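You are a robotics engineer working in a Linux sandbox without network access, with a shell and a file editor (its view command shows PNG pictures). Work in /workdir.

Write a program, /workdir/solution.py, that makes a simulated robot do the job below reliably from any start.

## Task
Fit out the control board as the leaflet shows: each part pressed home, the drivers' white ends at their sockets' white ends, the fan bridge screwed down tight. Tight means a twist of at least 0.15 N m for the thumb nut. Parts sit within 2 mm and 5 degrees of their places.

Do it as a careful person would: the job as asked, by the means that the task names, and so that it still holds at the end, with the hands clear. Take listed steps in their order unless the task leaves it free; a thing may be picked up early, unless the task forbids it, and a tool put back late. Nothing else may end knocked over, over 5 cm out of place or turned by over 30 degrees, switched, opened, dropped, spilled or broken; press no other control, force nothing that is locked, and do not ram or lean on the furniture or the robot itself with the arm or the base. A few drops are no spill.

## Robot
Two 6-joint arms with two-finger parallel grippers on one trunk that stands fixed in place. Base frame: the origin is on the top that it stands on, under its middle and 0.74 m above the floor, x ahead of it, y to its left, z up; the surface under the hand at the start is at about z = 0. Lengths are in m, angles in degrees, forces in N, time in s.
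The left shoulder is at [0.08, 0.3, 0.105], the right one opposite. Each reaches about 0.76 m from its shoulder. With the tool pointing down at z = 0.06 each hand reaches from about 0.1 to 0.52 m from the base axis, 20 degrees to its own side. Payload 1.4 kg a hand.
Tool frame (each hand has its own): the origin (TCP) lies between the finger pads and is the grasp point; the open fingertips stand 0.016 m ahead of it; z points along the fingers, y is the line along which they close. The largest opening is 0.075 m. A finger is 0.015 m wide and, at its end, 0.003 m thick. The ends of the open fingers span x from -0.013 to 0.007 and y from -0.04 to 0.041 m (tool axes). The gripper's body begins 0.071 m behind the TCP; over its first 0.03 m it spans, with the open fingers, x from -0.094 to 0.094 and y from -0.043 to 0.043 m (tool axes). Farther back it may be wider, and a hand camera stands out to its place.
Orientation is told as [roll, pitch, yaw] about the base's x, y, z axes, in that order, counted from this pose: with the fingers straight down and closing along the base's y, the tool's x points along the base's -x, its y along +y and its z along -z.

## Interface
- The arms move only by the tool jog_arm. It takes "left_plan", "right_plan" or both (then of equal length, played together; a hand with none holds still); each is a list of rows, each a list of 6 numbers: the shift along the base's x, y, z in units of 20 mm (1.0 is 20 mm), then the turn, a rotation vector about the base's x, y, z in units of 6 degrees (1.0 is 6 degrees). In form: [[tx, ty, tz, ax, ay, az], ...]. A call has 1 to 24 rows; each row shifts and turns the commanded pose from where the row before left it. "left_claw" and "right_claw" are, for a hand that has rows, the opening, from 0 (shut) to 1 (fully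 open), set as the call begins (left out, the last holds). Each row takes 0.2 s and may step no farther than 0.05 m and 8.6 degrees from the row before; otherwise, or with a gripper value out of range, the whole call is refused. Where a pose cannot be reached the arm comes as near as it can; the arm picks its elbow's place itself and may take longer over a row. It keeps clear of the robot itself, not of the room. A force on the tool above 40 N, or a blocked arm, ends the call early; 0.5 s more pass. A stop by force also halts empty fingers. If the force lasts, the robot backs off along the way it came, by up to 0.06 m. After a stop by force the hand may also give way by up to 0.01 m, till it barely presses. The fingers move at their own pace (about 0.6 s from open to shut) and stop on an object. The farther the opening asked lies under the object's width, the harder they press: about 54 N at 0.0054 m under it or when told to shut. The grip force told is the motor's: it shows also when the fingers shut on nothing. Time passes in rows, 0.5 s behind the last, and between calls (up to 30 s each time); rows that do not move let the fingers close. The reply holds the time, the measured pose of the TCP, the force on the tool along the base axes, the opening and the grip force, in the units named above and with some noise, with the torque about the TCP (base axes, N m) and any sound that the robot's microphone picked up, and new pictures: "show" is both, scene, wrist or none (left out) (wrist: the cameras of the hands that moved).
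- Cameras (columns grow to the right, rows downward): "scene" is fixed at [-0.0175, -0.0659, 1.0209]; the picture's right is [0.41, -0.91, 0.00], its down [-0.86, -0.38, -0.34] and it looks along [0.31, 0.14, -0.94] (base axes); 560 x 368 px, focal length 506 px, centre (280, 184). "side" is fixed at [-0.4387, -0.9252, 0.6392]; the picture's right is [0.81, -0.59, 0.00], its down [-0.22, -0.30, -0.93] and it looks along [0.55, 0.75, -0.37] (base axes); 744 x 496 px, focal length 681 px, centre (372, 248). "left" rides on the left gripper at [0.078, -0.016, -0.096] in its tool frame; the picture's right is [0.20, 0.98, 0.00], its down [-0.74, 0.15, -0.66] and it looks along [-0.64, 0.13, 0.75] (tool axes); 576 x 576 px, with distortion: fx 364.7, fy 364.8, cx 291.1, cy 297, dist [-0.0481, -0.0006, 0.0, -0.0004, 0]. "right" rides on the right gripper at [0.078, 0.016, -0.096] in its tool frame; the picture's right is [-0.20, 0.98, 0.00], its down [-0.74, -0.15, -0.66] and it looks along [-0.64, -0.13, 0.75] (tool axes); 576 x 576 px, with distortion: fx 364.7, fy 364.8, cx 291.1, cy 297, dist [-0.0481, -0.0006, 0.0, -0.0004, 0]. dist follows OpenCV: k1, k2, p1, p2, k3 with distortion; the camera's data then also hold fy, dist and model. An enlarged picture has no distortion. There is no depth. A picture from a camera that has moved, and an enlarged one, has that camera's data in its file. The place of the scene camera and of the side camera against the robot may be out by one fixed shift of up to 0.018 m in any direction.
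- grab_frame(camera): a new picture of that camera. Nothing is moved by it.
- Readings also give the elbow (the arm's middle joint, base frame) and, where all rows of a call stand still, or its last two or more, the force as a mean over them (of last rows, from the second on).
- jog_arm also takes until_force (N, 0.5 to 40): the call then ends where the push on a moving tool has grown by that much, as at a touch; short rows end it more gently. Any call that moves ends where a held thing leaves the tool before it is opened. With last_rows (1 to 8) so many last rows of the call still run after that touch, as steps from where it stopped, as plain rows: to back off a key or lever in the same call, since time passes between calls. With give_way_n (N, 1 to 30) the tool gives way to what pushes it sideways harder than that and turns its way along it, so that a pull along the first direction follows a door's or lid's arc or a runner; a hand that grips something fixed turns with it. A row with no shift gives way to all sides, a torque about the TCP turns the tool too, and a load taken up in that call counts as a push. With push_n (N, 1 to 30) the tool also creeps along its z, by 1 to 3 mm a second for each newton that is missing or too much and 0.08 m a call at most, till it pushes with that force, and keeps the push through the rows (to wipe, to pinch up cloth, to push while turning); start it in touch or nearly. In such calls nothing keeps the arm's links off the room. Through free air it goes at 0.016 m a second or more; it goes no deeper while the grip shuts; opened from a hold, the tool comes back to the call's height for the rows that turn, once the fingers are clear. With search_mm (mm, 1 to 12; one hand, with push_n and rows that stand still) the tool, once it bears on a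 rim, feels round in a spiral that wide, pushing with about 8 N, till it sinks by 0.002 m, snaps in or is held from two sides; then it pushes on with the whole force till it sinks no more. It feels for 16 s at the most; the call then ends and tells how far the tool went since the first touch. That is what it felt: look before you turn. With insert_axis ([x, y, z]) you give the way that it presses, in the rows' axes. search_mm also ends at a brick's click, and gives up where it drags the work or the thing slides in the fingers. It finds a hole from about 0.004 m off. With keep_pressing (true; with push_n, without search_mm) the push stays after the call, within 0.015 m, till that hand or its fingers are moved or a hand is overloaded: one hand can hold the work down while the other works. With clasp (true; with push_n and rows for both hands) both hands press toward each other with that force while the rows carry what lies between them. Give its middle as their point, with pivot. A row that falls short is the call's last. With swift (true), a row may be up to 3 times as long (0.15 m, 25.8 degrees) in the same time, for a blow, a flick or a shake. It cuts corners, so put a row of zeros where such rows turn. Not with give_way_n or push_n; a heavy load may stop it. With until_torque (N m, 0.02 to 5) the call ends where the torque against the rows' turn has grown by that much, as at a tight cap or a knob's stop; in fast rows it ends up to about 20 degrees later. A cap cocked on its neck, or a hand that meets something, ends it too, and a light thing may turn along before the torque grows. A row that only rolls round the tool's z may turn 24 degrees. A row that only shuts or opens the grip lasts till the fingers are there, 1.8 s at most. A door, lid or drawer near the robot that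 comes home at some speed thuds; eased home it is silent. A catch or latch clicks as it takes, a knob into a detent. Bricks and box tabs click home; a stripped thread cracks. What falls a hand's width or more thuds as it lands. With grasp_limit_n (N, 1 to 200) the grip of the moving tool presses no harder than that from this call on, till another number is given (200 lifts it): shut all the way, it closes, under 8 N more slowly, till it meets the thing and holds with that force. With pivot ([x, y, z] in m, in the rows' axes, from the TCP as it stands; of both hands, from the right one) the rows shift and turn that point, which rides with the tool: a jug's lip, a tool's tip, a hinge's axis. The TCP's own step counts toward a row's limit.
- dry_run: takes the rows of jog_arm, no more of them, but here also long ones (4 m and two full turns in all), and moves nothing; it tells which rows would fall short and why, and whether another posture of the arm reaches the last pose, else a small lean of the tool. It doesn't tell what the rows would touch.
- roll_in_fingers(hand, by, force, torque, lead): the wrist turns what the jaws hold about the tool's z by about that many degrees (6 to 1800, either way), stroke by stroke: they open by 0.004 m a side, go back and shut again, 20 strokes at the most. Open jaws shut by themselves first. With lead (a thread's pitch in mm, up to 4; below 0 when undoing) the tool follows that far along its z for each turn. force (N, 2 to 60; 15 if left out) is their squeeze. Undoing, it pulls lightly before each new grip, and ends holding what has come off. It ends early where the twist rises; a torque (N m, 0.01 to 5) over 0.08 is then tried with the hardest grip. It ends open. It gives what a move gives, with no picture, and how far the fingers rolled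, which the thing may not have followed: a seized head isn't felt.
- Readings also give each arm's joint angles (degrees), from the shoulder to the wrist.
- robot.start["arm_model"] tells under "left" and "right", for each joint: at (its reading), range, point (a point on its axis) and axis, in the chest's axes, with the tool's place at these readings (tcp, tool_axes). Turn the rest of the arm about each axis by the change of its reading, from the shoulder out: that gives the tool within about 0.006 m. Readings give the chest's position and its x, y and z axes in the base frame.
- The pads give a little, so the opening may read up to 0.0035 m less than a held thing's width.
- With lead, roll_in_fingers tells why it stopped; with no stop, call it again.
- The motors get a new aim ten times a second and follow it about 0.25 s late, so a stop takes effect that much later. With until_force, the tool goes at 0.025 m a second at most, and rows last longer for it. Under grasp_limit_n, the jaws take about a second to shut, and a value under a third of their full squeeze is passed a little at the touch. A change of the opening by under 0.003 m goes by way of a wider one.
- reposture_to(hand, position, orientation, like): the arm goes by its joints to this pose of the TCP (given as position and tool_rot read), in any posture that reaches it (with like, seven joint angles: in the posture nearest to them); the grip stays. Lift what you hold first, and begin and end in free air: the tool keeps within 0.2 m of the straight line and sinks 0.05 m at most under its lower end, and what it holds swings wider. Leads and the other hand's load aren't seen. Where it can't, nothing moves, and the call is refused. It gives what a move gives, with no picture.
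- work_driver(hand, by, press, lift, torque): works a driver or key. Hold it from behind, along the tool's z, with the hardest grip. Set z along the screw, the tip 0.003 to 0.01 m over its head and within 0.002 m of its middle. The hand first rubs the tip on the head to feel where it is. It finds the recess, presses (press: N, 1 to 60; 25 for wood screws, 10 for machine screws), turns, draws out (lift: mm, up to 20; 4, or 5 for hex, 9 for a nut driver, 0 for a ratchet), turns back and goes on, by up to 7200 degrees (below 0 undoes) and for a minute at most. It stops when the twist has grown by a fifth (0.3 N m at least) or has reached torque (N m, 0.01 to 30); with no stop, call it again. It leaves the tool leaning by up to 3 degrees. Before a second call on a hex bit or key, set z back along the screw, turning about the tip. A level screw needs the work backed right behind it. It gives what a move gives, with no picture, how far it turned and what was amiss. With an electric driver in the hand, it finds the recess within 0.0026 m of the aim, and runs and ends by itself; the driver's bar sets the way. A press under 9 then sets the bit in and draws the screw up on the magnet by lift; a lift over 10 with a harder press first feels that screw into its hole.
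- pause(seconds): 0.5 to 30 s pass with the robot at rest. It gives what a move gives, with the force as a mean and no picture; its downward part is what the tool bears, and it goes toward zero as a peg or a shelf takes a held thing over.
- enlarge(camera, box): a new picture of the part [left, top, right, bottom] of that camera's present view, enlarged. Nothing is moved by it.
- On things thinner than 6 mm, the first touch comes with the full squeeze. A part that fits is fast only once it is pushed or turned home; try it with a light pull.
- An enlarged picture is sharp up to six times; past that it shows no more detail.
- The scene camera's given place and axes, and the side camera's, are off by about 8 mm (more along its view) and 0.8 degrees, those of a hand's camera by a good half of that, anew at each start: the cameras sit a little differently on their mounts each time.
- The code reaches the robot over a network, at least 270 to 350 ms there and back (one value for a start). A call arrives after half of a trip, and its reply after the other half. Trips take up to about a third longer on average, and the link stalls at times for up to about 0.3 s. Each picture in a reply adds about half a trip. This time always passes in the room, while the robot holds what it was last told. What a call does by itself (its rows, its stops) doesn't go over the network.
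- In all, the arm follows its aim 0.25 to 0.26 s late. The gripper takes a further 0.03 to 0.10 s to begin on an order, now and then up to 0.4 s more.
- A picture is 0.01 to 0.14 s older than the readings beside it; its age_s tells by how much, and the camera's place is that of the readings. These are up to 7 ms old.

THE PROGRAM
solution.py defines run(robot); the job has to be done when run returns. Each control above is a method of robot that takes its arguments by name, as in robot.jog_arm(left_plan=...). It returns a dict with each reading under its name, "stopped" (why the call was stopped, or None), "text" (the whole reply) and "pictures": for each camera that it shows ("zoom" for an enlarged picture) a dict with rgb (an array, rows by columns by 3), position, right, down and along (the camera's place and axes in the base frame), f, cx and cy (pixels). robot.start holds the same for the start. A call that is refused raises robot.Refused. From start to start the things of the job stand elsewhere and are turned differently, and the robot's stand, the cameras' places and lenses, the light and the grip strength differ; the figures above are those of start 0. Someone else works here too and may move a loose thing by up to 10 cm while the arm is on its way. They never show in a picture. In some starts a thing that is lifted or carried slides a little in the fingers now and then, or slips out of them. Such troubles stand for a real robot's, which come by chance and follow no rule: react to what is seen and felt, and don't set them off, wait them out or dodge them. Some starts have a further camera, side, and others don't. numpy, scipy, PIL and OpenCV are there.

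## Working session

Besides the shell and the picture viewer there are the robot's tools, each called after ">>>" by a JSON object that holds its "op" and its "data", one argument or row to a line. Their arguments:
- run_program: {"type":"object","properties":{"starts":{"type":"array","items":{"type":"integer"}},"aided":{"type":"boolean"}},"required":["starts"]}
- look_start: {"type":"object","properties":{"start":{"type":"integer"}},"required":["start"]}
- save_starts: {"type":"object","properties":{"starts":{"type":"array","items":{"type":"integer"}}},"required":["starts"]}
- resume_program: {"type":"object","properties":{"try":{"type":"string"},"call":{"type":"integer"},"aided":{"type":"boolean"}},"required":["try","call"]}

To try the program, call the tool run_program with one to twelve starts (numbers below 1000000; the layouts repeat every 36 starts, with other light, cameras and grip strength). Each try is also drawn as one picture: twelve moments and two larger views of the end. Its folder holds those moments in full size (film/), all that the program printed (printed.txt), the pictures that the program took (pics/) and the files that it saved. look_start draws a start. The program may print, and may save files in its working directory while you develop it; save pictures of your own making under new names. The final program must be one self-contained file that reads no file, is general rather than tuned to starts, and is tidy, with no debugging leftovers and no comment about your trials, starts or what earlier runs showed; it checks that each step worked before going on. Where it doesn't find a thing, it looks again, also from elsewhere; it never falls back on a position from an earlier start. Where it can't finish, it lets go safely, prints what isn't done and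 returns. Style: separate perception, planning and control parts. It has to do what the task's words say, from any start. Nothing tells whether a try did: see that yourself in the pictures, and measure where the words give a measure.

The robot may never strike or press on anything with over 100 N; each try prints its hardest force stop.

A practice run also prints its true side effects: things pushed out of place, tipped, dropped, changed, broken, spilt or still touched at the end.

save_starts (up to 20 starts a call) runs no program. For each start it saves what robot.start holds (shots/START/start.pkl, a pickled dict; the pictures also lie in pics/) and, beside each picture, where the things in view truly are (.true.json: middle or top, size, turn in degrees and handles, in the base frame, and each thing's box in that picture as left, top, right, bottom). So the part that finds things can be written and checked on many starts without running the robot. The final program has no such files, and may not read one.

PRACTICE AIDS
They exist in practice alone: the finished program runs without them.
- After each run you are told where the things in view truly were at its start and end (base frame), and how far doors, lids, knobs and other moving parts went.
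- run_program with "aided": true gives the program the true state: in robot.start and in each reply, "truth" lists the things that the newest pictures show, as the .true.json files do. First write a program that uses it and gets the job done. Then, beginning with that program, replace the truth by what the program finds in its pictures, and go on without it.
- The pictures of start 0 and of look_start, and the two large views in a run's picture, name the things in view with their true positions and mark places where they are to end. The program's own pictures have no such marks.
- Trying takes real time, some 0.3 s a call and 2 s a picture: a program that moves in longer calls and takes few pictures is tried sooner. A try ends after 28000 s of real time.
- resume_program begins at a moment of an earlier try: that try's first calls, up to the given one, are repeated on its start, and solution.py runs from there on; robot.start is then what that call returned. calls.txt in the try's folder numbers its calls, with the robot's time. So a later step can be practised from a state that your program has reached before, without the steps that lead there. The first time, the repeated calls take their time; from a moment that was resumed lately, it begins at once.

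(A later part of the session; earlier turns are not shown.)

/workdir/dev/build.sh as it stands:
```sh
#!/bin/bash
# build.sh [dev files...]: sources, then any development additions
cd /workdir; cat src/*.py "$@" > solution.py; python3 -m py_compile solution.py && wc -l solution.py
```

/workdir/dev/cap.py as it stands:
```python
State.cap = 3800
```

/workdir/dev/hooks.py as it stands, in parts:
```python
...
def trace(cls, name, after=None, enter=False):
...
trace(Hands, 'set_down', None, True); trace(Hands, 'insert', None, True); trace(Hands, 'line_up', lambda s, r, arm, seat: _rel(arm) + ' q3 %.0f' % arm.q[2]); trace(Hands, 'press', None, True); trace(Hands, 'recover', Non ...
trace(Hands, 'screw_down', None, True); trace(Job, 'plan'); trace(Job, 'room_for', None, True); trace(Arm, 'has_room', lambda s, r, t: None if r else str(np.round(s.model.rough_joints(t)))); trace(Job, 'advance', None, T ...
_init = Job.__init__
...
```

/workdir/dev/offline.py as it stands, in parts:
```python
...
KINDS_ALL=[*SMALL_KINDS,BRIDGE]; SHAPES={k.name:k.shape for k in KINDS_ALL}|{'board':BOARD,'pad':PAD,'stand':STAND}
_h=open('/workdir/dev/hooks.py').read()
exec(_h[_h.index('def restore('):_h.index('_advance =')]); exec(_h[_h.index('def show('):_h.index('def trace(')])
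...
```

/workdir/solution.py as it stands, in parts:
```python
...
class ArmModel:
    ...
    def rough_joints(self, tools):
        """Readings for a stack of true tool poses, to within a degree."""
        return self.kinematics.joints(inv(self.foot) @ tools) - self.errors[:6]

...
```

```bash
cd /workdir; python - <<'E'
s=open('dev/hooks.py').read()
a="trace(Arm, 'has_room', lambda s, r, t: None if r else str(np.round(s.model.rough_joints(t))))"
assert a in s
open('dev/hooks.py','w').write(s.replace(a,"trace(Trunk, 'has_room', lambda s, r, side, t: None if r else str(np.round(s.arms[side].model.rough_joints(t))))"))
E
grep -H "END wall" runs/02[0-4]*/debug.txt | cut -c1-100; dev/build.sh dev/hooks.py dev/cap.py; python -m pyflakes solution.py 2>&1 | head; cat src/46_bench.py
```

```text
runs/020_start12/debug.txt: 534 1309       END wall 1460 cpu 327
runs/020_start18/debug.txt: 232  607  END wall 741 cpu 156
runs/020_start24/debug.txt: 191  497  END wall 618 cpu 125
runs/020_start32/debug.txt: 209  520  END wall 652 cpu 123
runs/020_start4/debug.txt: 474 1208  END wall 1393 cpu 183
runs/021_start104/debug.txt: 458 1137  END wall 1299 cpu 311
runs/021_start77/debug.txt: 730 2006  END wall 2215 cpu 639
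runs/021_start83/debug.txt:1274 2736  END wall 2894 cpu 419
runs/021_start93/debug.txt:1225 2765  END wall 2882 cpu 392
runs/024_start24/debug.txt: 211  541  END wall 664 cpu 152
runs/024_start29/debug.txt: 307  704  END wall 811 cpu 163
runs/024_start5/debug.txt: 263  706  END wall 862 cpu 141
runs/024_start8/debug.txt: 180  408  END wall 493 cpu 95
2853 solution.py
python3.13: No module named pyflakes


# ======================================================================================
# Perception: maps of the bench
# ======================================================================================

CELL = 2.0
CELLS = np.stack(np.meshgrid(np.arange(0, 720, CELL), np.arange(-540, 540, CELL), indexing="ij"), -1)
NOWHERE = np.zeros(CELLS.shape[:2], bool)
WORK_AREA = (CELLS[..., 0] > 50) & (CELLS[..., 0] < 590) & (np.abs(CELLS[..., 1]) < 384)


def at_level(height):
    return np.dstack([CELLS, np.full(NOWHERE.shape, float(height))])


def cell_of(points):
    """Row and column of the cells under points."""
    return tuple(np.clip(((points[..., k] - CELLS[0, 0, k]) / CELL + 0.5).astype(int), 0, NOWHERE.shape[k] - 1) for k in (0, 1))


def distance_to(mask):
    return np.minimum(cv2.distanceTransform(np.uint8(~mask), cv2.DIST_L2, 5), 1000) * CELL


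def grown(mask, by):
    return distance_to(mask) <= by if by > 0 else distance_to(~mask) > -by


def hull_of(points):
    corners = cv2.convexHull(np.int32((points[:, :2] - CELLS[0, 0])[:, ::-1] / CELL + 0.5))
    return cv2.fillConvexPoly(np.zeros(NOWHERE.shape, np.uint8), corners, 1) > 0


def regions_of(mask, least):
    """The connected regions of a mask that are larger than so many mm2."""
    _, labels, stats, _ = cv2.connectedComponentsWithStats(np.uint8(mask), connectivity=4)
    return [labels == k for k in np.flatnonzero(stats[:, cv2.CC_STAT_AREA] * CELL ** 2 > least) if k]


def union(masks):
    return np.any([NOWHERE, *masks], axis=0)


def clear_pixels(view, blockers):
    """A mask, a sixth of the picture's size, of where the view isn't blocked."""
    grid = np.stack(np.meshgrid(*(np.arange(0, size, 6.0) for size in view.size)), -1)
    clear = ~view.hidden(grid.reshape(-1, 2), np.inf, blockers).reshape(grid.shape[:2])
    return cv2.erode(np.uint8(clear), np.ones((3, 3)), borderValue=0) > 0


def in_sight(view, clear, points):
    """Which points show in a view with these clear pixels, and not too slantwise."""
    columns, rows = np.moveaxis(np.clip(view.pixels(points) / 6 + 0.5, 0, len(clear) - 1).astype(int), -1, 0)
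    return clear[rows, columns] & (unit(view.camera[:3, 3] - points)[..., 2] > 0.62)


class Chart:
    """A wide view redrawn as a map: what it shows, where the bench is bare, and where leaflets stand."""

    def __init__(self, view, hand, body):
        self.view, self.blockers, self.past_hand = view, hand + body, clear_pixels(view, hand)
        self.shown = in_sight(view, self.past_hand & clear_pixels(view, body), at_level(0))
        image = self.level(0)
        brightness, saturation = image.mean(2), np.ptp(image, axis=2) / (image.max(2) + 1)
        slope = np.sqrt(sum(np.sum(cv2.Sobel(image, cv2.CV_32F, a, 1 - a) ** 2, axis=2) for a in (0, 1)) / 3) / 8
        smooth = self.shown & (slope < 0.035 * brightness + 0.5)
        grey, warmth = smooth & (saturation < 0.25), (image[..., 0] - image[..., 2]) / (brightness + 1)
        self.ground = np.percentile(np.r_[brightness[grey], 100], 35)
        dull = (saturation < 0.58) & (brightness > 0.55 * self.ground) & (brightness < 1.4 * self.ground)
        cream = (warmth > np.percentile(np.r_[warmth[grey & dull], 0], 30) + 0.11) & (saturation < 0.42) & (brightness > 0.85 * self.ground)
        paper = grown(grown(self.shown & (cream | (brightness > 240)) & (CELLS[..., 0] > 430), 3), -3)
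        self.paper = union(hull_of(CELLS[region]) for region in regions_of(grown(grown(paper, -3), 3), 3000))
        self.bare = union(regions_of(smooth & dull & ~cream & ~self.paper, 800))
        light = np.clip((brightness / self.ground - 1.1) / 0.25, 0, 1)
        pink = (image.argmin(2) == 1) & (image[..., 0] > 1.12 * image[..., 1]) & (saturation < 0.45)
        shades = {"pink": light * pink, "metal": light * (saturation < 0.3) * ~pink, "orange": likeness(image, "orange")}
        self.shades = {material: shade * (self.shown & ~self.paper) for material, shade in shades.items()}

    def level(self, height):
        return sample(self.view.blurred(1.0), self.view.pixels(at_level(height)))

    def shadow(self, corners, height):
        """The cells at this height in whose direction the view shows a thing with these corners."""
        eye = self.view.camera[:3, 3]
        return hull_of(eye + (corners - eye) * (height - eye[2]) / np.minimum(corners[:, 2:] - eye[2], -20))

    def marks(self, cue):
        """How much each cell shows a cue (a colour, a gleam or a nut's hole), and the height at which the cells are taken."""
        if cue == "hole":
            height = NUT.shape.hi[:, 2].max()
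            grey = self.level(height).mean(2)
            rings = [cv2.warpAffine(grey, np.c_[np.eye(2), offset / CELL], grey.shape[::-1]) for offset in circle(0, 0, 14, 12)]
            ring = np.min(rings, axis=0)
            return np.clip(1 - grey / (ring + 1), 0, 1) * (ring > 1.2 * self.ground), height
        image = self.level(10)
        behind = cv2.medianBlur(np.uint8(image), 25).astype(np.float32)
        apart = np.linalg.norm(image - behind, axis=2) > 0.25 * np.linalg.norm(behind, axis=2)
        gleaming = (np.ptp(image, axis=2) < 0.25 * image.max(2)) & (image.mean(2) > behind.mean(2))
        return np.float32(gleaming if cue == "gleam" else likeness(image, cue)) * apart, 10

    def seeds(self, cue, known):
        """Points that show a cue, the likeliest first, away from known things (their corners)."""
        marks, height = self.marks(cue)
        visible = in_sight(self.view, self.past_hand, at_level(height)) & (cue in MATERIALS or grown(self.shown, 12))
        marked = (marks > 0.3) & visible & ~self.paper & ~grown(union(self.shadow(corners, height) for corners in known), 3)
        usable, seeds = grown(visible, -10) & WORK_AREA, []
        for region in regions_of(grown(marked, 2), 0):
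            middle, worth = CELLS[region].mean(0), np.sum(marks[region]) * CELL ** 2
            if np.ptp(CELLS[region], axis=0).max() < 62 and usable[cell_of(middle)] and worth > (4 if cue == "hole" else 35):
                seeds.append((worth, self.view.on_level(self.view.pixels(np.r_[middle, height]), 10)))
        return [point for _, point in sorted(seeds, key=lambda seed: -seed[0])[:6]]


def top_view(shape, material, heading):
    """A pattern to match a shape by from above: positive on this material, negative round the shape."""
    span = np.arange(-int(shape.reach / 4 + 3), int(shape.reach / 4 + 4)) * 4.0
    grid = np.stack(np.meshgrid(span, span, indexing="ij"), -1)
    face, _ = shape.cast(pose((0, 0, 1e4), rot(EX * 180)) @ pose(rotation=rot(EZ * heading)), grid.reshape(-1, 2) * (1e-4, -1e-4))
    face = face.reshape(grid.shape[:2])
    inside = (face >= 0) & (shape.face_materials[face] == MATERIAL_INDEX[material])
    other = (cv2.dilate(np.uint8(face >= 0), np.ones((5, 5))) > 0) & ~inside
    return np.float32(inside / inside.sum() - other / other.sum())


@lru_cache(maxsize=None)
def top_views(shape, material):
    return [(heading, top_view(shape, material, heading)) for heading in range(0, 180, 4)]


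def flat_guesses(charts, shape, material):
    """The places and headings at which the charts together look most like a large flat thing."""
    seen = np.maximum(np.sum([chart.shown for chart in charts], axis=0), 1)
    layer = np.float32(np.sum([chart.shades[material] for chart in charts], axis=0) / seen)[::2, ::2]
    headings, patterns = zip(*top_views(shape, material))
    scores = np.array([cv2.filter2D(layer, -1, pattern, borderType=cv2.BORDER_CONSTANT) for pattern in patterns]) * WORK_AREA[::2, ::2]
    guesses = []
    while len(guesses) < 3 and scores.max() > 0.2:
        turn, row, column = np.unravel_index(scores.argmax(), scores.shape)
        guesses.append(pose((*CELLS[2 * row, 2 * column], 0), rot(EZ * headings[turn])))
        scores[:, np.linalg.norm(CELLS[::2, ::2] - guesses[-1][:2, 3], axis=2) < 70] = 0
    return guesses


def find_flat(charts, shape, material):
    """Fits a large flat thing where the charts show its colour; None if they don't."""
    fits = []
    for guess in flat_guesses(charts, shape, material):
        footprint = hull_of(apply(guess, shape.corners))
        for chart in sorted(charts, key=lambda each: -np.sum(each.shown & footprint))[:2]:
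            if np.sum(chart.shown & footprint) > 0.6 * footprint.sum():
                starts = [guess @ pose(rotation=rot(EZ * turn)) for turn in (0, 180)]
                fits += [fit_shape(chart.view, shape, start, belief((8, 8, 1), (0.4, 0.4, 5)), 8, chart.blockers) for start in starts]
    return max((fit for fit in fits if fit.support > 0.65 and fit.evidence > 90), key=lambda fit: fit.evidence, default=None)


class Terrain:
    """What may stand on the bench besides the known things: low clutter, and leaflets that lean back."""
    HEIGHT, LEAN = 42.0, np.radians(21)

    def __init__(self):
        self.free, self.shown, self.paper = NOWHERE, NOWHERE, NOWHERE
        self.update()

    def update(self):
        clutter = grown(grown(~self.free, -5), 4)
        tall = clutter & (self.paper | ~self.shown & (CELLS[..., 0] > 470))
        self.to_clutter, self.to_tall = (distance_to(mask) - distance_to(~mask) for mask in (clutter, grown(grown(tall, -8), 8)))

    def take(self, charts, known):
        """Takes in charts, and the corners of the things that are known."""
        explained = union(chart.shadow(corners, 0) & chart.shown for chart in charts for corners in known)
        explained |= union(hull_of(corners) for corners in known)
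        self.free = union([self.free, grown(explained, 8), *(chart.bare for chart in charts)])
        self.shown = union([self.shown, *(chart.shown for chart in charts)])
        self.paper = union([self.paper, *(chart.paper for chart in charts)])
        self.update()

    def gaps(self, points):
        beside, above = self.to_clutter[cell_of(points)], points[..., 2] - self.HEIGHT
        low = np.hypot(np.maximum(beside, 0), np.maximum(above, 0)) + np.minimum(np.maximum(beside, above), 0)
        return np.minimum(low, self.to_tall[cell_of(points - EX * points[..., 2:] * np.tan(self.LEAN))] * np.cos(self.LEAN))


class Bench:
    """All that is known of the bench: the board, the other fixtures by their shapes, the parts and the terrain."""

    def __init__(self):
        self.fixtures, self.parts, self.terrain, self.last_seen = {}, [], Terrain(), {}

    @property
    def board(self):
        return self.fixtures[BOARD]

    def missing(self, kind):
        return sum(each is kind for step in STEPS for _, each, _ in step) - sum(part.kind is kind for part in self.parts)

    def loose(self, kind=None):
        return [part for part in self.parts if not part.home and kind in (None, part.kind)]

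    def add(self, part):
        """Takes in a part; if that makes one too many, it is the nearest of its kind, which has been moved."""
        if not self.missing(part.kind):
            if not self.loose(part.kind):
                return
            self.parts.remove(min(self.loose(part.kind), key=lambda other: np.linalg.norm(other.middle - part.middle)))
        self.parts.append(part)

    def boxes(self, without=()):
        boxes = [box for shape, where in self.fixtures.items() for box in solid_boxes(shape, where)]
        for part in self.parts:
            if part not in without:
                boxes += (solid_boxes if part.kind is BRIDGE else bounding_boxes)(part.kind.shape, part.pose)
        return boxes

    def blockers(self, near, without=()):
        """The shapes that may hide something near a point."""
        things = [(part.kind.shape, part.pose) for part in self.parts if part not in without] + list(self.fixtures.items())
        return [(shape, where) for shape, where in things
                if shape not in without and np.linalg.norm(apply(where, shape.centre) - near) < shape.reach + 60]

    def outlines(self):
        """The corners of each thing."""
        return [part.corners for part in self.parts] + [apply(where, shape.corners) for shape, where in self.fixtures.items()]

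    def level_under(self, point):
        """The height of the table, or of the fixture's broad face that lies under a point."""
        levels = [0.0]
        for shape, where in self.fixtures.items():
            under = (np.abs(apply(inv(where), point) - (shape.lo + shape.hi) / 2) < (shape.hi - shape.lo) / 2)[:, :2].all(1)
            levels += list(shape.hi[under & ((shape.hi - shape.lo)[:, 0] > 100), 2] - shape.lo[:, 2].min())
        return max(levels)

    def ground(self, part, flat=False):
        """Sets a part's height so that it rests on what is under it, if it nearly does; with `flat`, a flat one's tilt too."""
        for up in part.kind.rests if flat and np.ptp(part.corners[:, 2]) < 8 else ():
            if angle_between(up, part.pose[2, :3]) < 6:
                turned = pose(part.middle, rot_between(part.pose[:3, :3] @ up, EZ) @ part.pose[:3, :3])
                part.pose = turned @ pose(-part.kind.shape.centre)
        lowest = part.corners[part.corners[:, 2].argmin()]
        drop = lowest[2] - self.level_under(lowest)
        if abs(drop) < 3.0:
            part.pose = shifted(part.pose, -EZ * drop)
```

>>> {"op": "run_program", "data": {
  "starts": [41,65,140,67]
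}}

```text
start 41: the program ran to its end; ended at 3829 s after 1758 calls; force stops 0; side effects: none; picture: runs/025_start41/film.png
truly, at the start (base frame, m): fan bridge middle [0.555, 0.233, 0.008], turned -173.0 degrees; stepper driver middle [0.348, 0.198, 0.012], turned 162.0 degrees; stepper driver middle [0.218, 0.098, 0.012], turned 9.0 degrees; stepper driver middle [0.301, 0.276, 0.008], turned -134.0 degrees; stepper driver middle [0.331, 0.131, 0.012], turned 13.0 degrees; terminal plug middle [0.13, -0.317, 0.012], turned 84.0 degrees; terminal plug middle [0.392, -0.335, 0.012], turned 12.0 degrees; blade fuse middle [0.414, -0.161, 0.002], turned -78.0 degrees; blade fuse middle [0.246, 0.075, 0.002], turned 51.0 degrees; plug-in relay middle [0.442, -0.049, 0.017], turned 116.0 degrees; thumb nut middle [0.186, 0.06, 0.011], turned 34.0 degrees; thumb nut middle [0.207, -0.096, 0.011], turned -27.0 degrees; parts stand middle [0.29, -0.23, 0.008], turned -90.0 degrees; magnifying glass middle [0.57, 0.33, 0.009], turned 176.0 degrees; turntable platter middle [0.408, 0.465, 0.018], turned 20.0 degrees; planet gear middle [0.258, 0.401, 0.007], turned -24.0 degrees
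truly, at the end (base frame, m): fan bridge middle [0.555, 0.233, 0.008], turned -173.0 degrees; stepper driver middle [0.366, 0.179, 0.012], turned 1.0 degrees; stepper driver middle [0.377, 0.0, 0.029], turned -90.0 degrees; stepper driver middle [0.377, -0.03, 0.029], turned -91.0 degrees; stepper driver middle [0.377, -0.06, 0.029], turned -89.0 degrees; terminal plug middle [0.13, -0.317, 0.012], turned 84.0 degrees; terminal plug middle [0.392, -0.335, 0.012], turned 12.0 degrees; blade fuse middle [0.414, -0.161, 0.002], turned -78.0 degrees; blade fuse middle [0.245, 0.076, 0.002], turned 51.0 degrees; plug-in relay middle [0.442, -0.049, 0.017], turned 116.0 degrees; thumb nut middle [0.186, 0.06, 0.011], turned 34.0 degrees; thumb nut middle [0.207, -0.096, 0.011], turned -27.0 degrees; scrap tray middle [0.275, -0.42, 0.014], turned -90.0 degrees; planet gear middle [0.258, 0.401, 0.007], turned -24.0 degrees; planet gear middle [0.276, 0.476, 0.007], turned -46.0 degrees; new hotend middle [0.268, -0.527, 0.011], turned -96.0 degrees

start 65: the program ran to its end; ended at 2207 s after 1036 calls; force stops 0; side effects: none; picture: runs/025_start65/film.png
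truly, at the start (base frame, m): fan bridge middle [0.471, 0.155, 0.008], turned -96.0 degrees; stepper driver middle [0.256, 0.327, 0.012], turned 121.0 degrees; stepper driver middle [0.156, 0.054, 0.012], turned 18.0 degrees; stepper driver middle [0.179, 0.236, 0.012], turned -113.0 degrees; stepper driver middle [0.404, 0.233, 0.012], turned -60.0 degrees; terminal plug middle [0.47, -0.055, 0.012], turned -156.0 degrees; terminal plug middle [0.15, -0.195, 0.012], turned 17.0 degrees; blade fuse middle [0.424, -0.178, 0.002], turned -15.0 degrees; blade fuse middle [0.146, -0.285, 0.002], turned 66.0 degrees; plug-in relay middle [0.435, -0.094, 0.017], turned 131.0 degrees; thumb nut middle [0.378, -0.351, 0.011], turned -6.0 degrees; thumb nut middle [0.384, -0.251, 0.011], turned -94.0 degrees; parts stand middle [0.29, -0.23, 0.008], turned -90.0 degrees; antistatic pad middle [0.29, 0.2, 0.003], turned -90.0 degrees; magnifying glass middle [0.57, 0.33, 0.009], turned 176.0 degrees; turntable platter middle [0.408, 0.465, 0.018], turned 20.0 degrees
truly, at the end (base frame, m): fan bridge middle [0.377, -0.015, 0.054], turned -90.0 degrees; stepper driver middle [0.377, -0.03, 0.029], turned -90.0 degrees; stepper driver middle [0.377, 0.0, 0.029], turned -90.0 degrees; stepper driver middle [0.377, -0.06, 0.029], turned -91.0 degrees; terminal plug middle [0.319, 0.053, 0.029], turned -90.0 degrees; terminal plug middle [0.319, 0.021, 0.029], turned -90.0 degrees; blade fuse middle [0.319, -0.012, 0.028], turned 90.0 degrees; blade fuse middle [0.319, -0.045, 0.028], turned 90.0 degrees; plug-in relay middle [0.319, -0.081, 0.035], turned -90.0 degrees; thumb nut middle [0.377, 0.061, 0.063], turned 70.0 degrees; thumb nut middle [0.377, -0.091, 0.063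], turned 151.0 degrees; scrap tray middle [0.275, -0.42, 0.014], turned -90.0 degrees; planet gear middle [0.258, 0.401, 0.007], turned -24.0 degrees; planet gear middle [0.276, 0.476, 0.007], turned -46.0 degrees; new hotend middle [0.268, -0.527, 0.011], turned -96.0 degrees; planet gear middle [0.258, 0.551, 0.007], turned -68.0 degrees
The board is fitted out.

start 140: the program ran to its end; ended at 2002 s after 887 calls; force stops 0; side effects: none; picture: runs/025_start140/film.png
truly, at the start (base frame, m): fan bridge middle [0.444, 0.118, 0.008], turned -68.0 degrees; stepper driver middle [0.346, 0.136, 0.012], turned -20.0 degrees; stepper driver middle [0.259, 0.109, 0.012], turned -123.0 degrees; stepper driver middle [0.264, 0.248, 0.017], turned -35.0 degrees; stepper driver middle [0.353, 0.057, 0.018], turned -33.0 degrees; terminal plug middle [0.247, -0.032, 0.006], turned 109.0 degrees; terminal plug middle [0.167, -0.233, 0.012], turned 41.0 degrees; blade fuse middle [0.484, -0.046, 0.002], turned 79.0 degrees; blade fuse middle [0.327, -0.205, 0.007], turned 32.0 degrees; plug-in relay middle [0.437, -0.116, 0.017], turned 27.0 degrees; thumb nut middle [0.208, -0.207, 0.011], turned 6.0 degrees; thumb nut middle [0.23, 0.017, 0.011], turned -129.0 degrees; parts stand middle [0.318, -0.259, 0.008], turned -86.0 degrees; antistatic pad middle [0.299, 0.245, 0.003], turned -65.0 degrees; magnifying glass middle [0.57, 0.33, 0.009], turned 176.0 degrees; turntable platter middle [0.408, 0.465, 0.018], turned 20.0 degrees
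truly, at the end (base frame, m): fan bridge middle [0.376, -0.015, 0.054], turned -90.0 degrees; stepper driver middle [0.377, 0.03, 0.029], turned -90.0 degrees; stepper driver middle [0.377, 0.0, 0.029], turned -90.0 degrees; stepper driver middle [0.377, -0.06, 0.029], turned -90.0 degrees; terminal plug middle [0.319, 0.053, 0.029], turned -91.0 degrees; terminal plug middle [0.319, 0.021, 0.029], turned -91.0 degrees; blade fuse middle [0.319, -0.012, 0.029], turned 90.0 degrees; blade fuse middle [0.319, -0.045, 0.028], turned 90.0 degrees; plug-in relay middle [0.319, -0.081, 0.035], turned -91.0 degrees; thumb nut middle [0.377, -0.091, 0.063], turned -66.0 degrees; thumb nut middle [0.377, 0.061, 0.063], turned 118.0 degrees; scrap tray middle [0.275, -0.42, 0.014], turned -90.0 degrees; planet gear middle [0.258, 0.401, 0.007], turned -24.0 degrees; planet gear middle [0.276, 0.476, 0.007], turned -46.0 degrees; new hotend middle [0.268, -0.527, 0.011], turned -96.0 degrees; planet gear middle [0.258, 0.551, 0.007], turned -68.0 degrees
The board is fitted out.

start 67: the program ran to its end; ended at 1936 s after 854 calls; force stops 0; side effects: none; picture: runs/025_start67/film.png
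truly, at the start (base frame, m): fan bridge middle [0.426, 0.201, 0.008], turned -84.0 degrees; stepper driver middle [0.323, 0.132, 0.012], turned -38.0 degrees; stepper driver middle [0.229, 0.048, 0.012], turned -93.0 degrees; stepper driver middle [0.273, 0.13, 0.012], turned 51.0 degrees; stepper driver middle [0.309, 0.202, 0.008], turned -167.0 degrees; terminal plug middle [0.382, -0.164, 0.012], turned -103.0 degrees; terminal plug middle [0.373, -0.257, 0.012], turned -84.0 degrees; blade fuse middle [0.1, -0.144, 0.002], turned -33.0 degrees; blade fuse middle [0.547, -0.326, 0.002], turned -106.0 degrees; plug-in relay middle [0.473, -0.282, 0.017], turned -108.0 degrees; thumb nut middle [0.426, -0.161, 0.011], turned -113.0 degrees; thumb nut middle [0.44, -0.071, 0.011], turned -43.0 degrees; parts stand middle [0.29, -0.23, 0.008], turned -90.0 degrees; magnifying glass middle [0.57, 0.33, 0.009], turned 176.0 degrees; turntable platter middle [0.408, 0.465, 0.018], turned 20.0 degrees; scrap tray middle [0.275, -0.42, 0.014], turned -90.0 degrees
truly, at the end (base frame, m): fan bridge middle [0.377, -0.015, 0.054], turned -90.0 degrees; stepper driver middle [0.377, 0.03, 0.029], turned -90.0 degrees; stepper driver middle [0.377, 0.0, 0.029], turned -90.0 degrees; stepper driver middle [0.377, -0.03, 0.029], turned -91.0 degrees; stepper driver middle [0.377, -0.06, 0.029], turned -91.0 degrees; terminal plug middle [0.319, 0.053, 0.029], turned -90.0 degrees; terminal plug middle [0.319, 0.021, 0.029], turned -91.0 degrees; blade fuse middle [0.319, -0.012, 0.029], turned 90.0 degrees; blade fuse middle [0.319, -0.045, 0.028], turned 90.0 degrees; plug-in relay middle [0.319, -0.081, 0.035], turned -89.0 degrees; thumb nut middle [0.377, -0.091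, 0.063], turned -151.0 degrees; thumb nut middle [0.377, 0.061, 0.063], turned -52.0 degrees; scrap tray middle [0.275, -0.42, 0.014], turned -90.0 degrees; planet gear middle [0.258, 0.401, 0.007], turned -24.0 degrees; planet gear middle [0.276, 0.476, 0.007], turned -46.0 degrees; new hotend middle [0.268, -0.527, 0.011], turned -96.0 degrees
The board is fitted out.
```

```bash
cd /workdir; grep -n "PRINT\|END\|TIME\|> fit\|room_for" runs/025_start41/debug.txt | cut -c1-150; for s in 65 140 67; do echo == $s; grep -n "PRINT\|END" runs/025_start$s/debug.txt | cut -c1-130; done
```

```text
36:  96  242  > fit driver X blue driver [378.2  22.2  24.1]
103: 205  433   PRINT driver X: the blue driver would not go in; trying again
114: 222  482   PRINT driver X: the blue driver has shifted; trying again
129: 243  536   PRINT driver X: the blue driver can't be made out in the fingers; trying again
171: 318  752   PRINT driver X: the blue driver was not gripped; trying again
227: 402  916   PRINT driver X: the blue driver would not go in; trying again
259: 473 1047   PRINT driver X: the blue driver could not be lined up; trying again
318: 565 1211   PRINT driver X: the blue driver would not go in; trying again
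353: 634 1395   PRINT driver X: the blue driver is not where it was; trying again
356: 636 1402  > fit driver Y blue driver [377.9  -7.8  24.1]
367: 645 1437   PRINT driver Y: the blue driver is no longer where it was; trying again
410: 705 1593  > fit driver Z blue driver [377.6 -37.8  24.1]
444: 762 1758   PRINT driver Z: the blue driver is not where it was; trying again
469: 796 1840   PRINT driver Z: the blue driver is not where it was; trying again
481: 806 1879   PRINT driver Z: the blue driver is no longer where it was; trying again
558: 943 2155   PRINT driver Z: the blue driver would not go in; trying again
569: 957 2191   PRINT driver Z: the blue driver is no longer where it was; trying again
581: 980 2254   PRINT driver Z: the blue driver can't be made out in the fingers; trying again
627:1046 2398  > fit driver FEED gold driver [377.3 -67.8  24.1]
657:1090 2493  > fit driver X blue driver [378.2  22.2  24.1]
678:1119 2594   PRINT driver X: the blue driver has shifted; trying again
686:1126 2625   PRINT driver X: the blue driver has shifted; trying again
709:1163 2715   PRINT driver X: the blue driver was not gripped; trying again
801:1320 3041   PRINT driver X: the blue driver would not go in; trying again
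875:1460 3278   PRINT driver X: the blue driver would not go in; trying again
933:1553 3441   PRINT driver X: the blue driver would not go in; trying again
1002:1661 3629   PRINT driver X: the blue driver would not go in; trying again
1021:1689 3693   PRINT driver X: the board can't be made out; trying again
1056:1759 3829      PRINT Not done: driver X, 15 A fuse, 10 A fuse, relay, BED plug, HEAD plug, fan bridge, left nut, right nut
1057:1759 3829      TIME UP
1058:1759 3829      END wall 4901 cpu 772
== 65
175: 299  608   PRINT 15 A fuse: the blue fuse could not be lined up; trying again
207: 352  701   PRINT 15 A fuse: the blue fuse could not be lined up; trying again
283: 431  856   PRINT 10 A fuse: the right arm stopped early: out of reach; trying again
493: 696 1349   PRINT left nut: the thumb nut is not where it was; trying again
524: 743 1441   PRINT left nut: the thumb nut could not be lined up; trying again
677:1036 2207  PRINT The board is fitted out.
678:1036 2207  END wall 2771 cpu 271
== 140
599: 887 2002  PRINT The board is fitted out.
600: 887 2002  END wall 2535 cpu 265
== 67
147: 241  524   PRINT driver FEED: the gold driver is not where it was; trying again
551: 854 1936  PRINT The board is fitted out.
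552: 854 1936  END wall 2449 cpu 249
```

View /workdir/runs/025_start41/film.png

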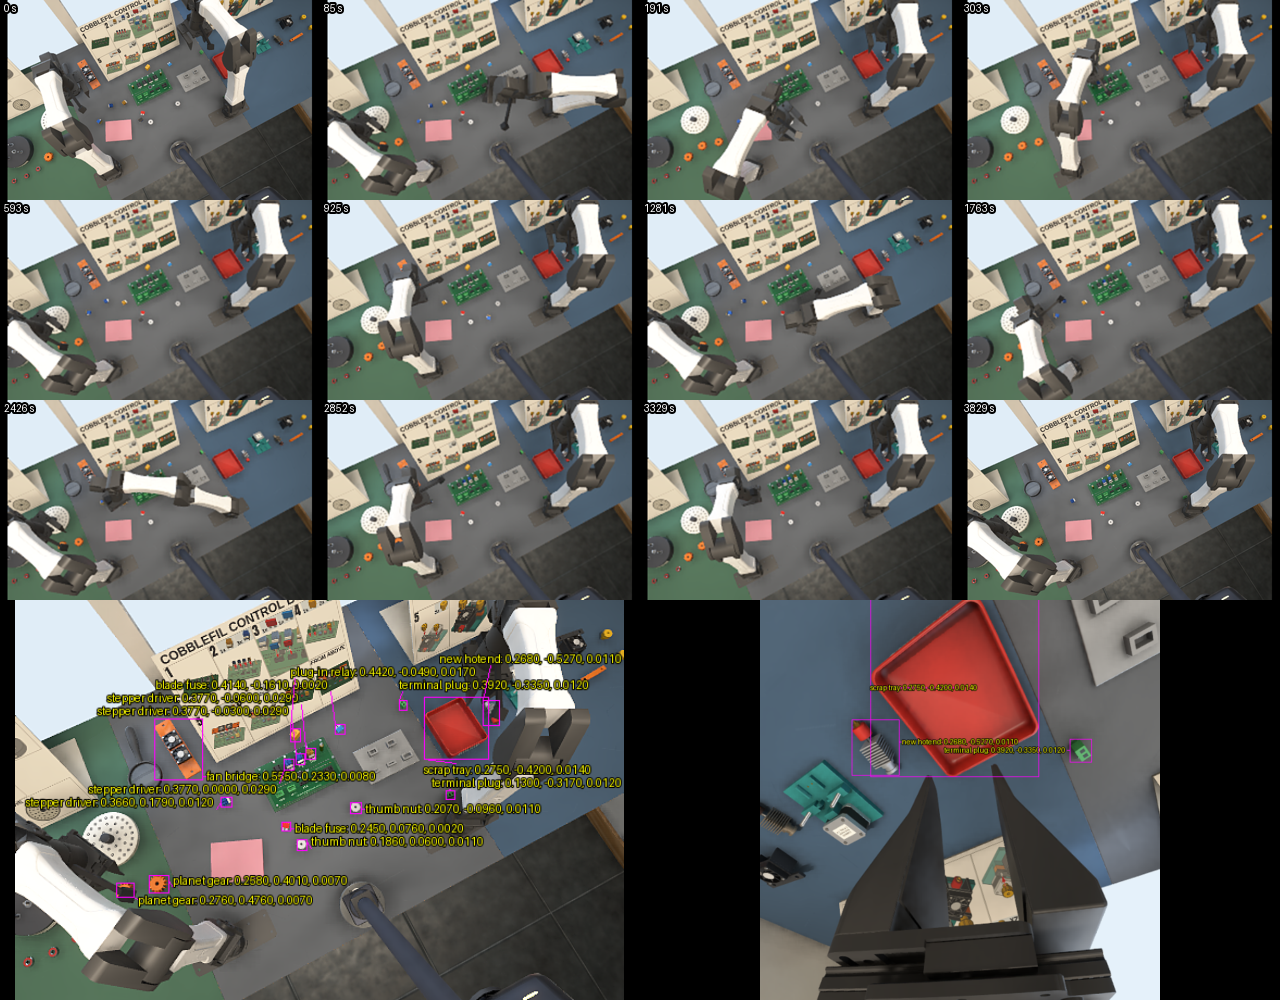

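```bash
cd /workdir; sed -n 1,135p runs/025_start41/debug.txt | cut -c1-190
```

```text
  46  127  calibrate  -> None  (cpu 26)
  46  127  > survey 
  48  131   chart #1 [ 278. -244.  300.]
  49  131   identify #2 blue fuse@[ 414. -170.    3.] up[-0.  1.  0.] ev 168 lead 69 sup 0.90 low 0.9
  50  131   identify #3 relay@[443. -59.  18.] up[ 0. -0.  1.] ev 379 lead 66 sup 0.88 low 1.3
  51  131   identify #4 thumb nut@[ 208. -102.   11.] up[-0.  0.  1.] ev 100 lead 62 sup 0.91 low -0.2
  53  141   chart #5 [ 381. -227.  302.]
  54  141   identify #6 plug@[ 391. -344.   11.] up[ 0. -0.  1.] ev 144 lead 48 sup 0.86 low -0.5
  56  150   chart #7 [  70. -221.  214.]
  57  150   identify #8 plug@[ 128. -322.   12.] up[-0.  0.  1.] ev 54 lead 33 sup 0.48 low 0.1
  60  160   chart #9 [186.  56. 307.]
  61  160   identify #10 blue driver@[350. 190.  10.] up[0. 0. 1.] ev 398 lead 134 sup 0.88 low -1.9
  62  160   identify #11 red fuse@[473. 196.  11.] up[-0.  -1.  -0.1] ev 20 lead 17 sup 0.34 low 7.2
  63  160   identify #12 gold driver@[332. 123.  11.] up[-0. -0.  1.] ev 400 lead 72 sup 0.86 low -0.9
  64  160   identify #13 red fuse@[246.  68.   4.] up[-0.   1.   0.1] ev 143 lead 61 sup 0.77 low 1.1
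  65  160   identify #14 thumb nut@[187.  54.  12.] up[0. 0. 1.] ev 98 lead 42 sup 1.04 low 1.3
  67  174   chart #15 [236. 216. 265.]
  68  174   identify #16 blue driver@[305. 280.   8.] up[-1.  -0.  -0.1] ev 364 lead 83 sup 0.90 low -0.1
  70  181   chart #17 [361. 324. 283.]
  72  186   chart #18 [322. 131. 273.]
  74  191   chart #19 [ 90.  58. 307.]
  75  191   identify #20 plug@[283.  -3.  16.] up[ 0.9 -0.  -0.4] ev 55 lead 2 sup 0.30 low 3.8
  79  206   chart #21 [257. -45. 314.]
  80  206   identify #22 plug@[305.  56.  20.] up[ 0.1  1.  -0.1] ev 118 lead 6 sup 0.44 low 12.0
  81  206   identify #23 plug@[301. -91.  20.] up[ 0.1  1.  -0.1] ev 109 lead 22 sup 0.32 low 12.7
  82  206   identify #24 plug@[358.  11.  18.] up[0.  1.  0.1] ev 94 lead 13 sup 0.22 low 11.3
  84  216   chart #25 [ 381. -278.  267.]
  85  216   identify #26 plug@[395. -86.  16.] up[0.2 1.  0.1] ev 100 lead 5 sup 0.27 low 8.2
  87  222   chart #27 [ 131. -334.  214.]
  88  222   identify #28 plug@[ 128. -322.   12.] up[-0.  0.  1.] ev 126 lead 41 sup 0.87 low 0.4
  90  229   chart #29 [ 117. -149.  219.]
  93  238   chart #30 [414.  19. 304.]
  95  242   chart #31 [102. 112. 238.]
  96  242   identify #32 blue driver@[218.  95.  11.] up[-0.  0. -1.] ev 285 lead 51 sup 0.91 low -0.3
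  96  242  survey -> None missing [] fixtures ['board', 'stand', 'pad'] 
  96  242  > fit driver X blue driver [378.2  22.2  24.1]
  96  242   > advance blue driver@[350. 190.  12.] up[0. 0. 1.] [378.2  22.2  24.1]
  98  249    identify #33 blue driver@[353. 201.  12.] up[0. 0. 1.] ev 333 lead 123 sup 0.80 low 0.4
 100  255    identify #34 blue driver@[345. 198.  10.] up[-0.  0.  1.] ev 755 lead 246 sup 0.80 low -1.2
 100  255    plan blue driver@[345. 198.  12.] up[-0.  0.  1.]  -> Move(1.0 L w15+11 lean -5>-5 final up[0. 0. 1.] org[-1.4 -0.  20.5])  (cpu 4)
 100  255    > pick blue driver@[345. 198.  12.] up[-0.  0.  1.] Move(1.0 L w15+11 lean -5>-5 final up[0. 0. 1.] org[-1.4 -0.  20.5])
 103  276      refit #35 [ 1.7 -6.4 -1.2 -0.3 -0.2 -0.7] sup 0.79
 111  290      lower 26.42 -> None z 29.9 F[-2.6  1.2  6.4] gap 26.0 
 111  290     reach_round blue driver@[345. 198.  12.] up[-0.  0.  1.] Move(1.0 L w15+11 lean -5>-5 final up[0. 0. 1.] org[-1.4 -0.  20.5]) -> left err [ 1.7 -0.3  3.5  0.3 -0.4  0. ] 
 114  294     measure_load #36 [ 0.9 -2.2 -0.4 -2.6  1.7 -0.9] sup 0.82
 114  294    pick -> left F[-1.3  0.   0.4] gap 14.5 
 114  294    > insert left [378.2  22.2  24.1]
 117  302      measure_load #37 [-0.2  0.   0.  -0.1 -1.5  0.2] sup 0.88
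 117  302      board #38 [ 2.3  1.6 -2.6] sup 0.85 n 1696
 124  314      measure_load #39 [ 0.  -0.  -0.1  0.1 -0.3  0.1] sup 0.90
 124  314      board #40 [-0.2 -1.3 -0. ] sup 0.83 n 1509
 128  320      measure_load #41 [ 0.   0.  -0.   0.  -0.   0.1] sup 0.89
 128  320      board #42 [-0.6  0.3 -0.1] sup 0.84 n 1497
 132  325      measure_load #43 [ 0.  -0.  -0.   0.1 -0.1  0.1] sup 0.88
 132  325      board #44 [ 0.1 -0.   0.1] sup 0.82 n 1585
 134  328      measure_load #45 [ 0.   0.   0.  -0.   0.1  0. ] sup 0.89
 134  328      board #46 [ 0.   0.2 -0.1] sup 0.84 n 1523
 134  328     line_up left [378.2  22.2  24.1] -> None part-seat [ 0.5 -0.5 10.1 -0.3 -0.3 -0.3] F[-1.7  0.8  0.9] gap 14.4 q3 72 
 137  333     lower 51.05 -> None part-seat [ 0.6 -0.   6.2  0.  -0.  -0.3] F[-2.9  2.7  4. ] gap 14.4 
 138  335     push 10 [378.76  22.18  30.31] -> False part-seat [ 1.1  0.4  5.3  0.3 -0.1 -0.3] F[-0.4  0.6  8.7] gap 14.4 
 139  335     measure_load #47 [ 0.  -0.   0.   0.1  0.1  0.1] sup 0.87
 139  335     board #48 [ 0.7  0.6 -1.4] sup 0.82 n 1706
 141  338      measure_load #49 [-0.  0.  0. -0.  0. -0.] sup 0.86
 141  338      board #50 [ 0.  -1.1  1. ] sup 0.83 n 1486
 147  347      measure_load #51 [-0.   0.   0.   0.  -0.   0.1] sup 0.86
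 147  347      board #52 [-0.6  0.6  0. ] sup 0.82 n 1528
 150  351      measure_load #53 [-0.   0.   0.   0.   0.1  0. ] sup 0.86
 150  351      board #54 [ 0.3 -0.3  0.3] sup 0.83 n 1546
 156  360      measure_load #55 [0.  0.  0.1 0.1 0.1 0. ] sup 0.88
 156  360      board #56 [0.7 0.2 0.1] sup 0.82 n 1519
 158  363      measure_load #57 [ 0.1 -0.  -0.1  0.  -0.  -0. ] sup 0.86
 158  363      board #58 [-0.7  0.4 -0.3] sup 0.84 n 1515
 161  367      measure_load #59 [ 0.  -0.  -0.   0.  -0.1  0. ] sup 0.88
 161  367      board #60 [ 0.1 -0.2  0.3] sup 0.82 n 1559
 161  367     line_up left [378.2  22.2  24.1] -> None part-seat [-0.3  0.1  9.7  0.   0.  -0.6] F[0.1 0.1 0.6] gap 14.4 q3 71 
 164  373     lower 51.03 -> None part-seat [-0.4 -0.3  6.1  0.1  0.3 -0.6] F[-3.5  2.9  2.5] gap 14.4 
 165  374     push 10 [377.75  21.92  30.18] -> False part-seat [-0.2  0.4  5.4  0.4  0.3 -0.7] F[ 2.8 -1.  10.8] gap 14.4 
 166  374     measure_load #61 [ 0. -0. -0.  0.  0.  0.] sup 0.86
 166  374     board #62 [ 0.6  0.2 -1.4] sup 0.82 n 1654
 168  377      measure_load #63 [-0.1  0.   0.1  0.   0.1 -0. ] sup 0.84
 168  377      board #64 [-0.2 -0.7  1.1] sup 0.83 n 1533
 174  386      measure_load #65 [ 0. -0. -0.  0. -0. -0.] sup 0.85
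 174  386      board #66 [-0.6  0.7 -0.1] sup 0.84 n 1544
 180  395      measure_load #67 [-0. -0.  0.  0.  0.  0.] sup 0.88
 180  395      board #68 [ 0.5 -0.4  0.4] sup 0.82 n 1551
 186  405      measure_load #69 [-0.   0.   0.   0.1  0.1  0. ] sup 0.86
 186  405      board #70 [-0.8  0.5 -0.1] sup 0.84 n 1524
 186  405     line_up left [378.2  22.2  24.1] -> None part-seat [ 0.5 -0.4  8.8  0.4  0.8 -0.7] F[-1.4  1.3 -1.2] gap 14.4 q3 70 
 190  412     lower 51.12 -> None part-seat [ 0.6 -0.6  5.9  0.7  1.1 -0.7] F[-4.7  4.4  2.4] gap 14.4 
 191  413     push 10 [378.8   21.61  29.99] -> False part-seat [ 0.8  0.   5.4  0.9  1.  -0.7] F[-1.8  0.9  8.8] gap 14.4 
 192  413     measure_load #71 [ 0.   0.   0.   0.   0.1 -0. ] sup 0.88
 192  413     board #72 [ 0.8  0.1 -1.3] sup 0.82 n 1697
 194  416      measure_load #73 [-0.  0.  0.  0. -0.  0.] sup 0.87
 194  416      board #74 [ 0.1 -0.7  1.4] sup 0.82 n 1511
 198  422      measure_load #75 [ 0.   0.  -0.  -0.  -0.1 -0. ] sup 0.88
 198  422      board #76 [0.1 0.2 0.2] sup 0.84 n 1552
 198  422     line_up left [378.2  22.2  24.1] -> None part-seat [ 0.5 -0.6  8.9 -0.3 -0.4 -0.3] F[ 1.5 -1.8  0.5] gap 14.4 q3 72 
 202  429     lower 50.96 -> None part-seat [ 0.3 -0.1  6.1  0.1  0.  -0.3] F[-4.1  2.6  3. ] gap 14.4 
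 203  431     push 10 [378.46  22.12  30.24] -> False part-seat [-0.1  1.4  5.5  0.5  0.  -0.3] F[-2.1  1.2  7.4] gap 14.4 
 204  431     measure_load #77 [-0.  -0.   0.1  0.1  0.2  0. ] sup 0.88
 204  431     board #78 [-0.6  1.3 -1.6] sup 0.82 n 1656
 205  433    SETBACK in insert left [378.2  22.2  24.1] : the blue driver would not go in
 205  433   PRINT driver X: the blue driver would not go in; trying again
 205  433   > recover 
 207  437    > set_down left
 209  443     measure_load #79 [-0.1  0.  -0.1 -0.1 -0.8  0. ] sup 0.82
 214  452     lower 28.36 -> None z 29.2 F[-1.3  0.3  2.5] gap 14.4 
 216  456   > advance blue driver@[218.  95.  12.] up[-0.  0. -1.] [378.2  22.2  24.1]
 218  459    identify #80 blue driver@[217.  99.  11.] up[-0.  0. -1.] ev 273 lead 107 sup 0.88 low -0.5
 218  459    plan blue driver@[217.  99.  12.] up[-0.  0. -1.]  -> Move(18.3 R w20+11 lean 35>-45 [170. 118.] up[-1.  0. -0.] org[4.6 0.  8.3])  (cpu 7)
 218  459    > pick blue driver@[217.  99.  12.] up[-0.  0. -1.] Move(18.3 R w20+11 lean 35>-45 [170. 118.] up[-1.  0. -0.] org[4.6 0.  8.3])
 222  482      refit #81 [ 3.8 -7.2 -0.9  1.8 -0.4 -0.3] sup 0.74
 222  482     SETBACK in reach_round blue driver@[217.  99.  12.] up[-0.  0. -1.] Move(18.3 R w20+11 lean 35>-45 [170. 118.] up[-1.  0. -0.] org[4.6 0.  8.3]) : the blue driver has shifted
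 222  482   PRINT driver X: the blue driver has shifted; trying again
 222  482   > recover 
 224  487   > advance blue driver@[305. 280.   8.] up[-1.  -0.  -0.1] [378.2  22.2  24.1]
 228  499    identify #82 blue driver@[307. 272.   8.] up[-1. -0. -0.] ev 396 lead 155 sup 0.84 low 0.4
 228  499    plan blue driver@[307. 272.   8.] up[-1. -0. -0.]  -> Move(9.0 L w20+11 lean 38>-55 final up[0. 0. 1.] org[ 3.7  0.  19.1])  (cpu 5)
 228  499    > pick blue driver@[307. 272.   8.] up[-1. -0. -0.] Move(9.0 L w20+11 lean 38>-55 final up[0. 0. 1.] org[ 3.7  0.  19.1])
 230  511      refit #83 [-6.   1.1 -2.8 -0.7  0.  -0.2] sup 0.90
 236  523      lower 20.80 -> None z 31.0 F[-1.1  0.1  6.9] gap 31.2 
 236  523     reach_round blue driver@[307. 272.   8.] up[-1. -0. -0.] Move(9.0 L w20+11 lean 38>-55 final up[0. 0. 1.] org[ 3.7  0.  19.1]) -> left err [-0.8 -0.  10.2  0.2  0.4  0.3] 
 239  527     measure_load #84 [-1.  -1.1  0.   1.   0.1 -0.9] sup 0.83
 239  527    pick -> left F[-0.2  0.4  0.6] gap 19.5 
 239  527    > insert left [378.2  22.2  24.1]
 242  536      measure_load #85 [ 0.9 -0.4 -0.8 -2.9 -0.1  1.6] sup 0.40
 243  536      measure_load #86 [ 0.9 -0.4 -0.7 -3.4  0.   1.6] sup 0.31
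 243  536     SETBACK in line_up left [378.2  22.2  24.1] : the blue driver can't be made out in the fingers
 243  536   PRINT driver X: the blue driver can't be made out in the fingers; trying again
 243  536   > recover 
 245  542    > set_down left
 247  548     measure_load #87 [-0.   0.   0.1 -0.7 -0.2 -0.7] sup 0.86
 250  555     lower 30.96 -> None z 31.3 F[-1.9  1.5  1.7] gap 19.5 
 252  559   > advance blue driver@[221.  92.  12.] up[ 0. -0. -1.] [378.2  22.2  24.1]
 254  563    identify #88 blue driver@[212.  93.  11.] up[ 0. -0. -1.] ev 273 lead 64 sup 0.91 low -0.7
```

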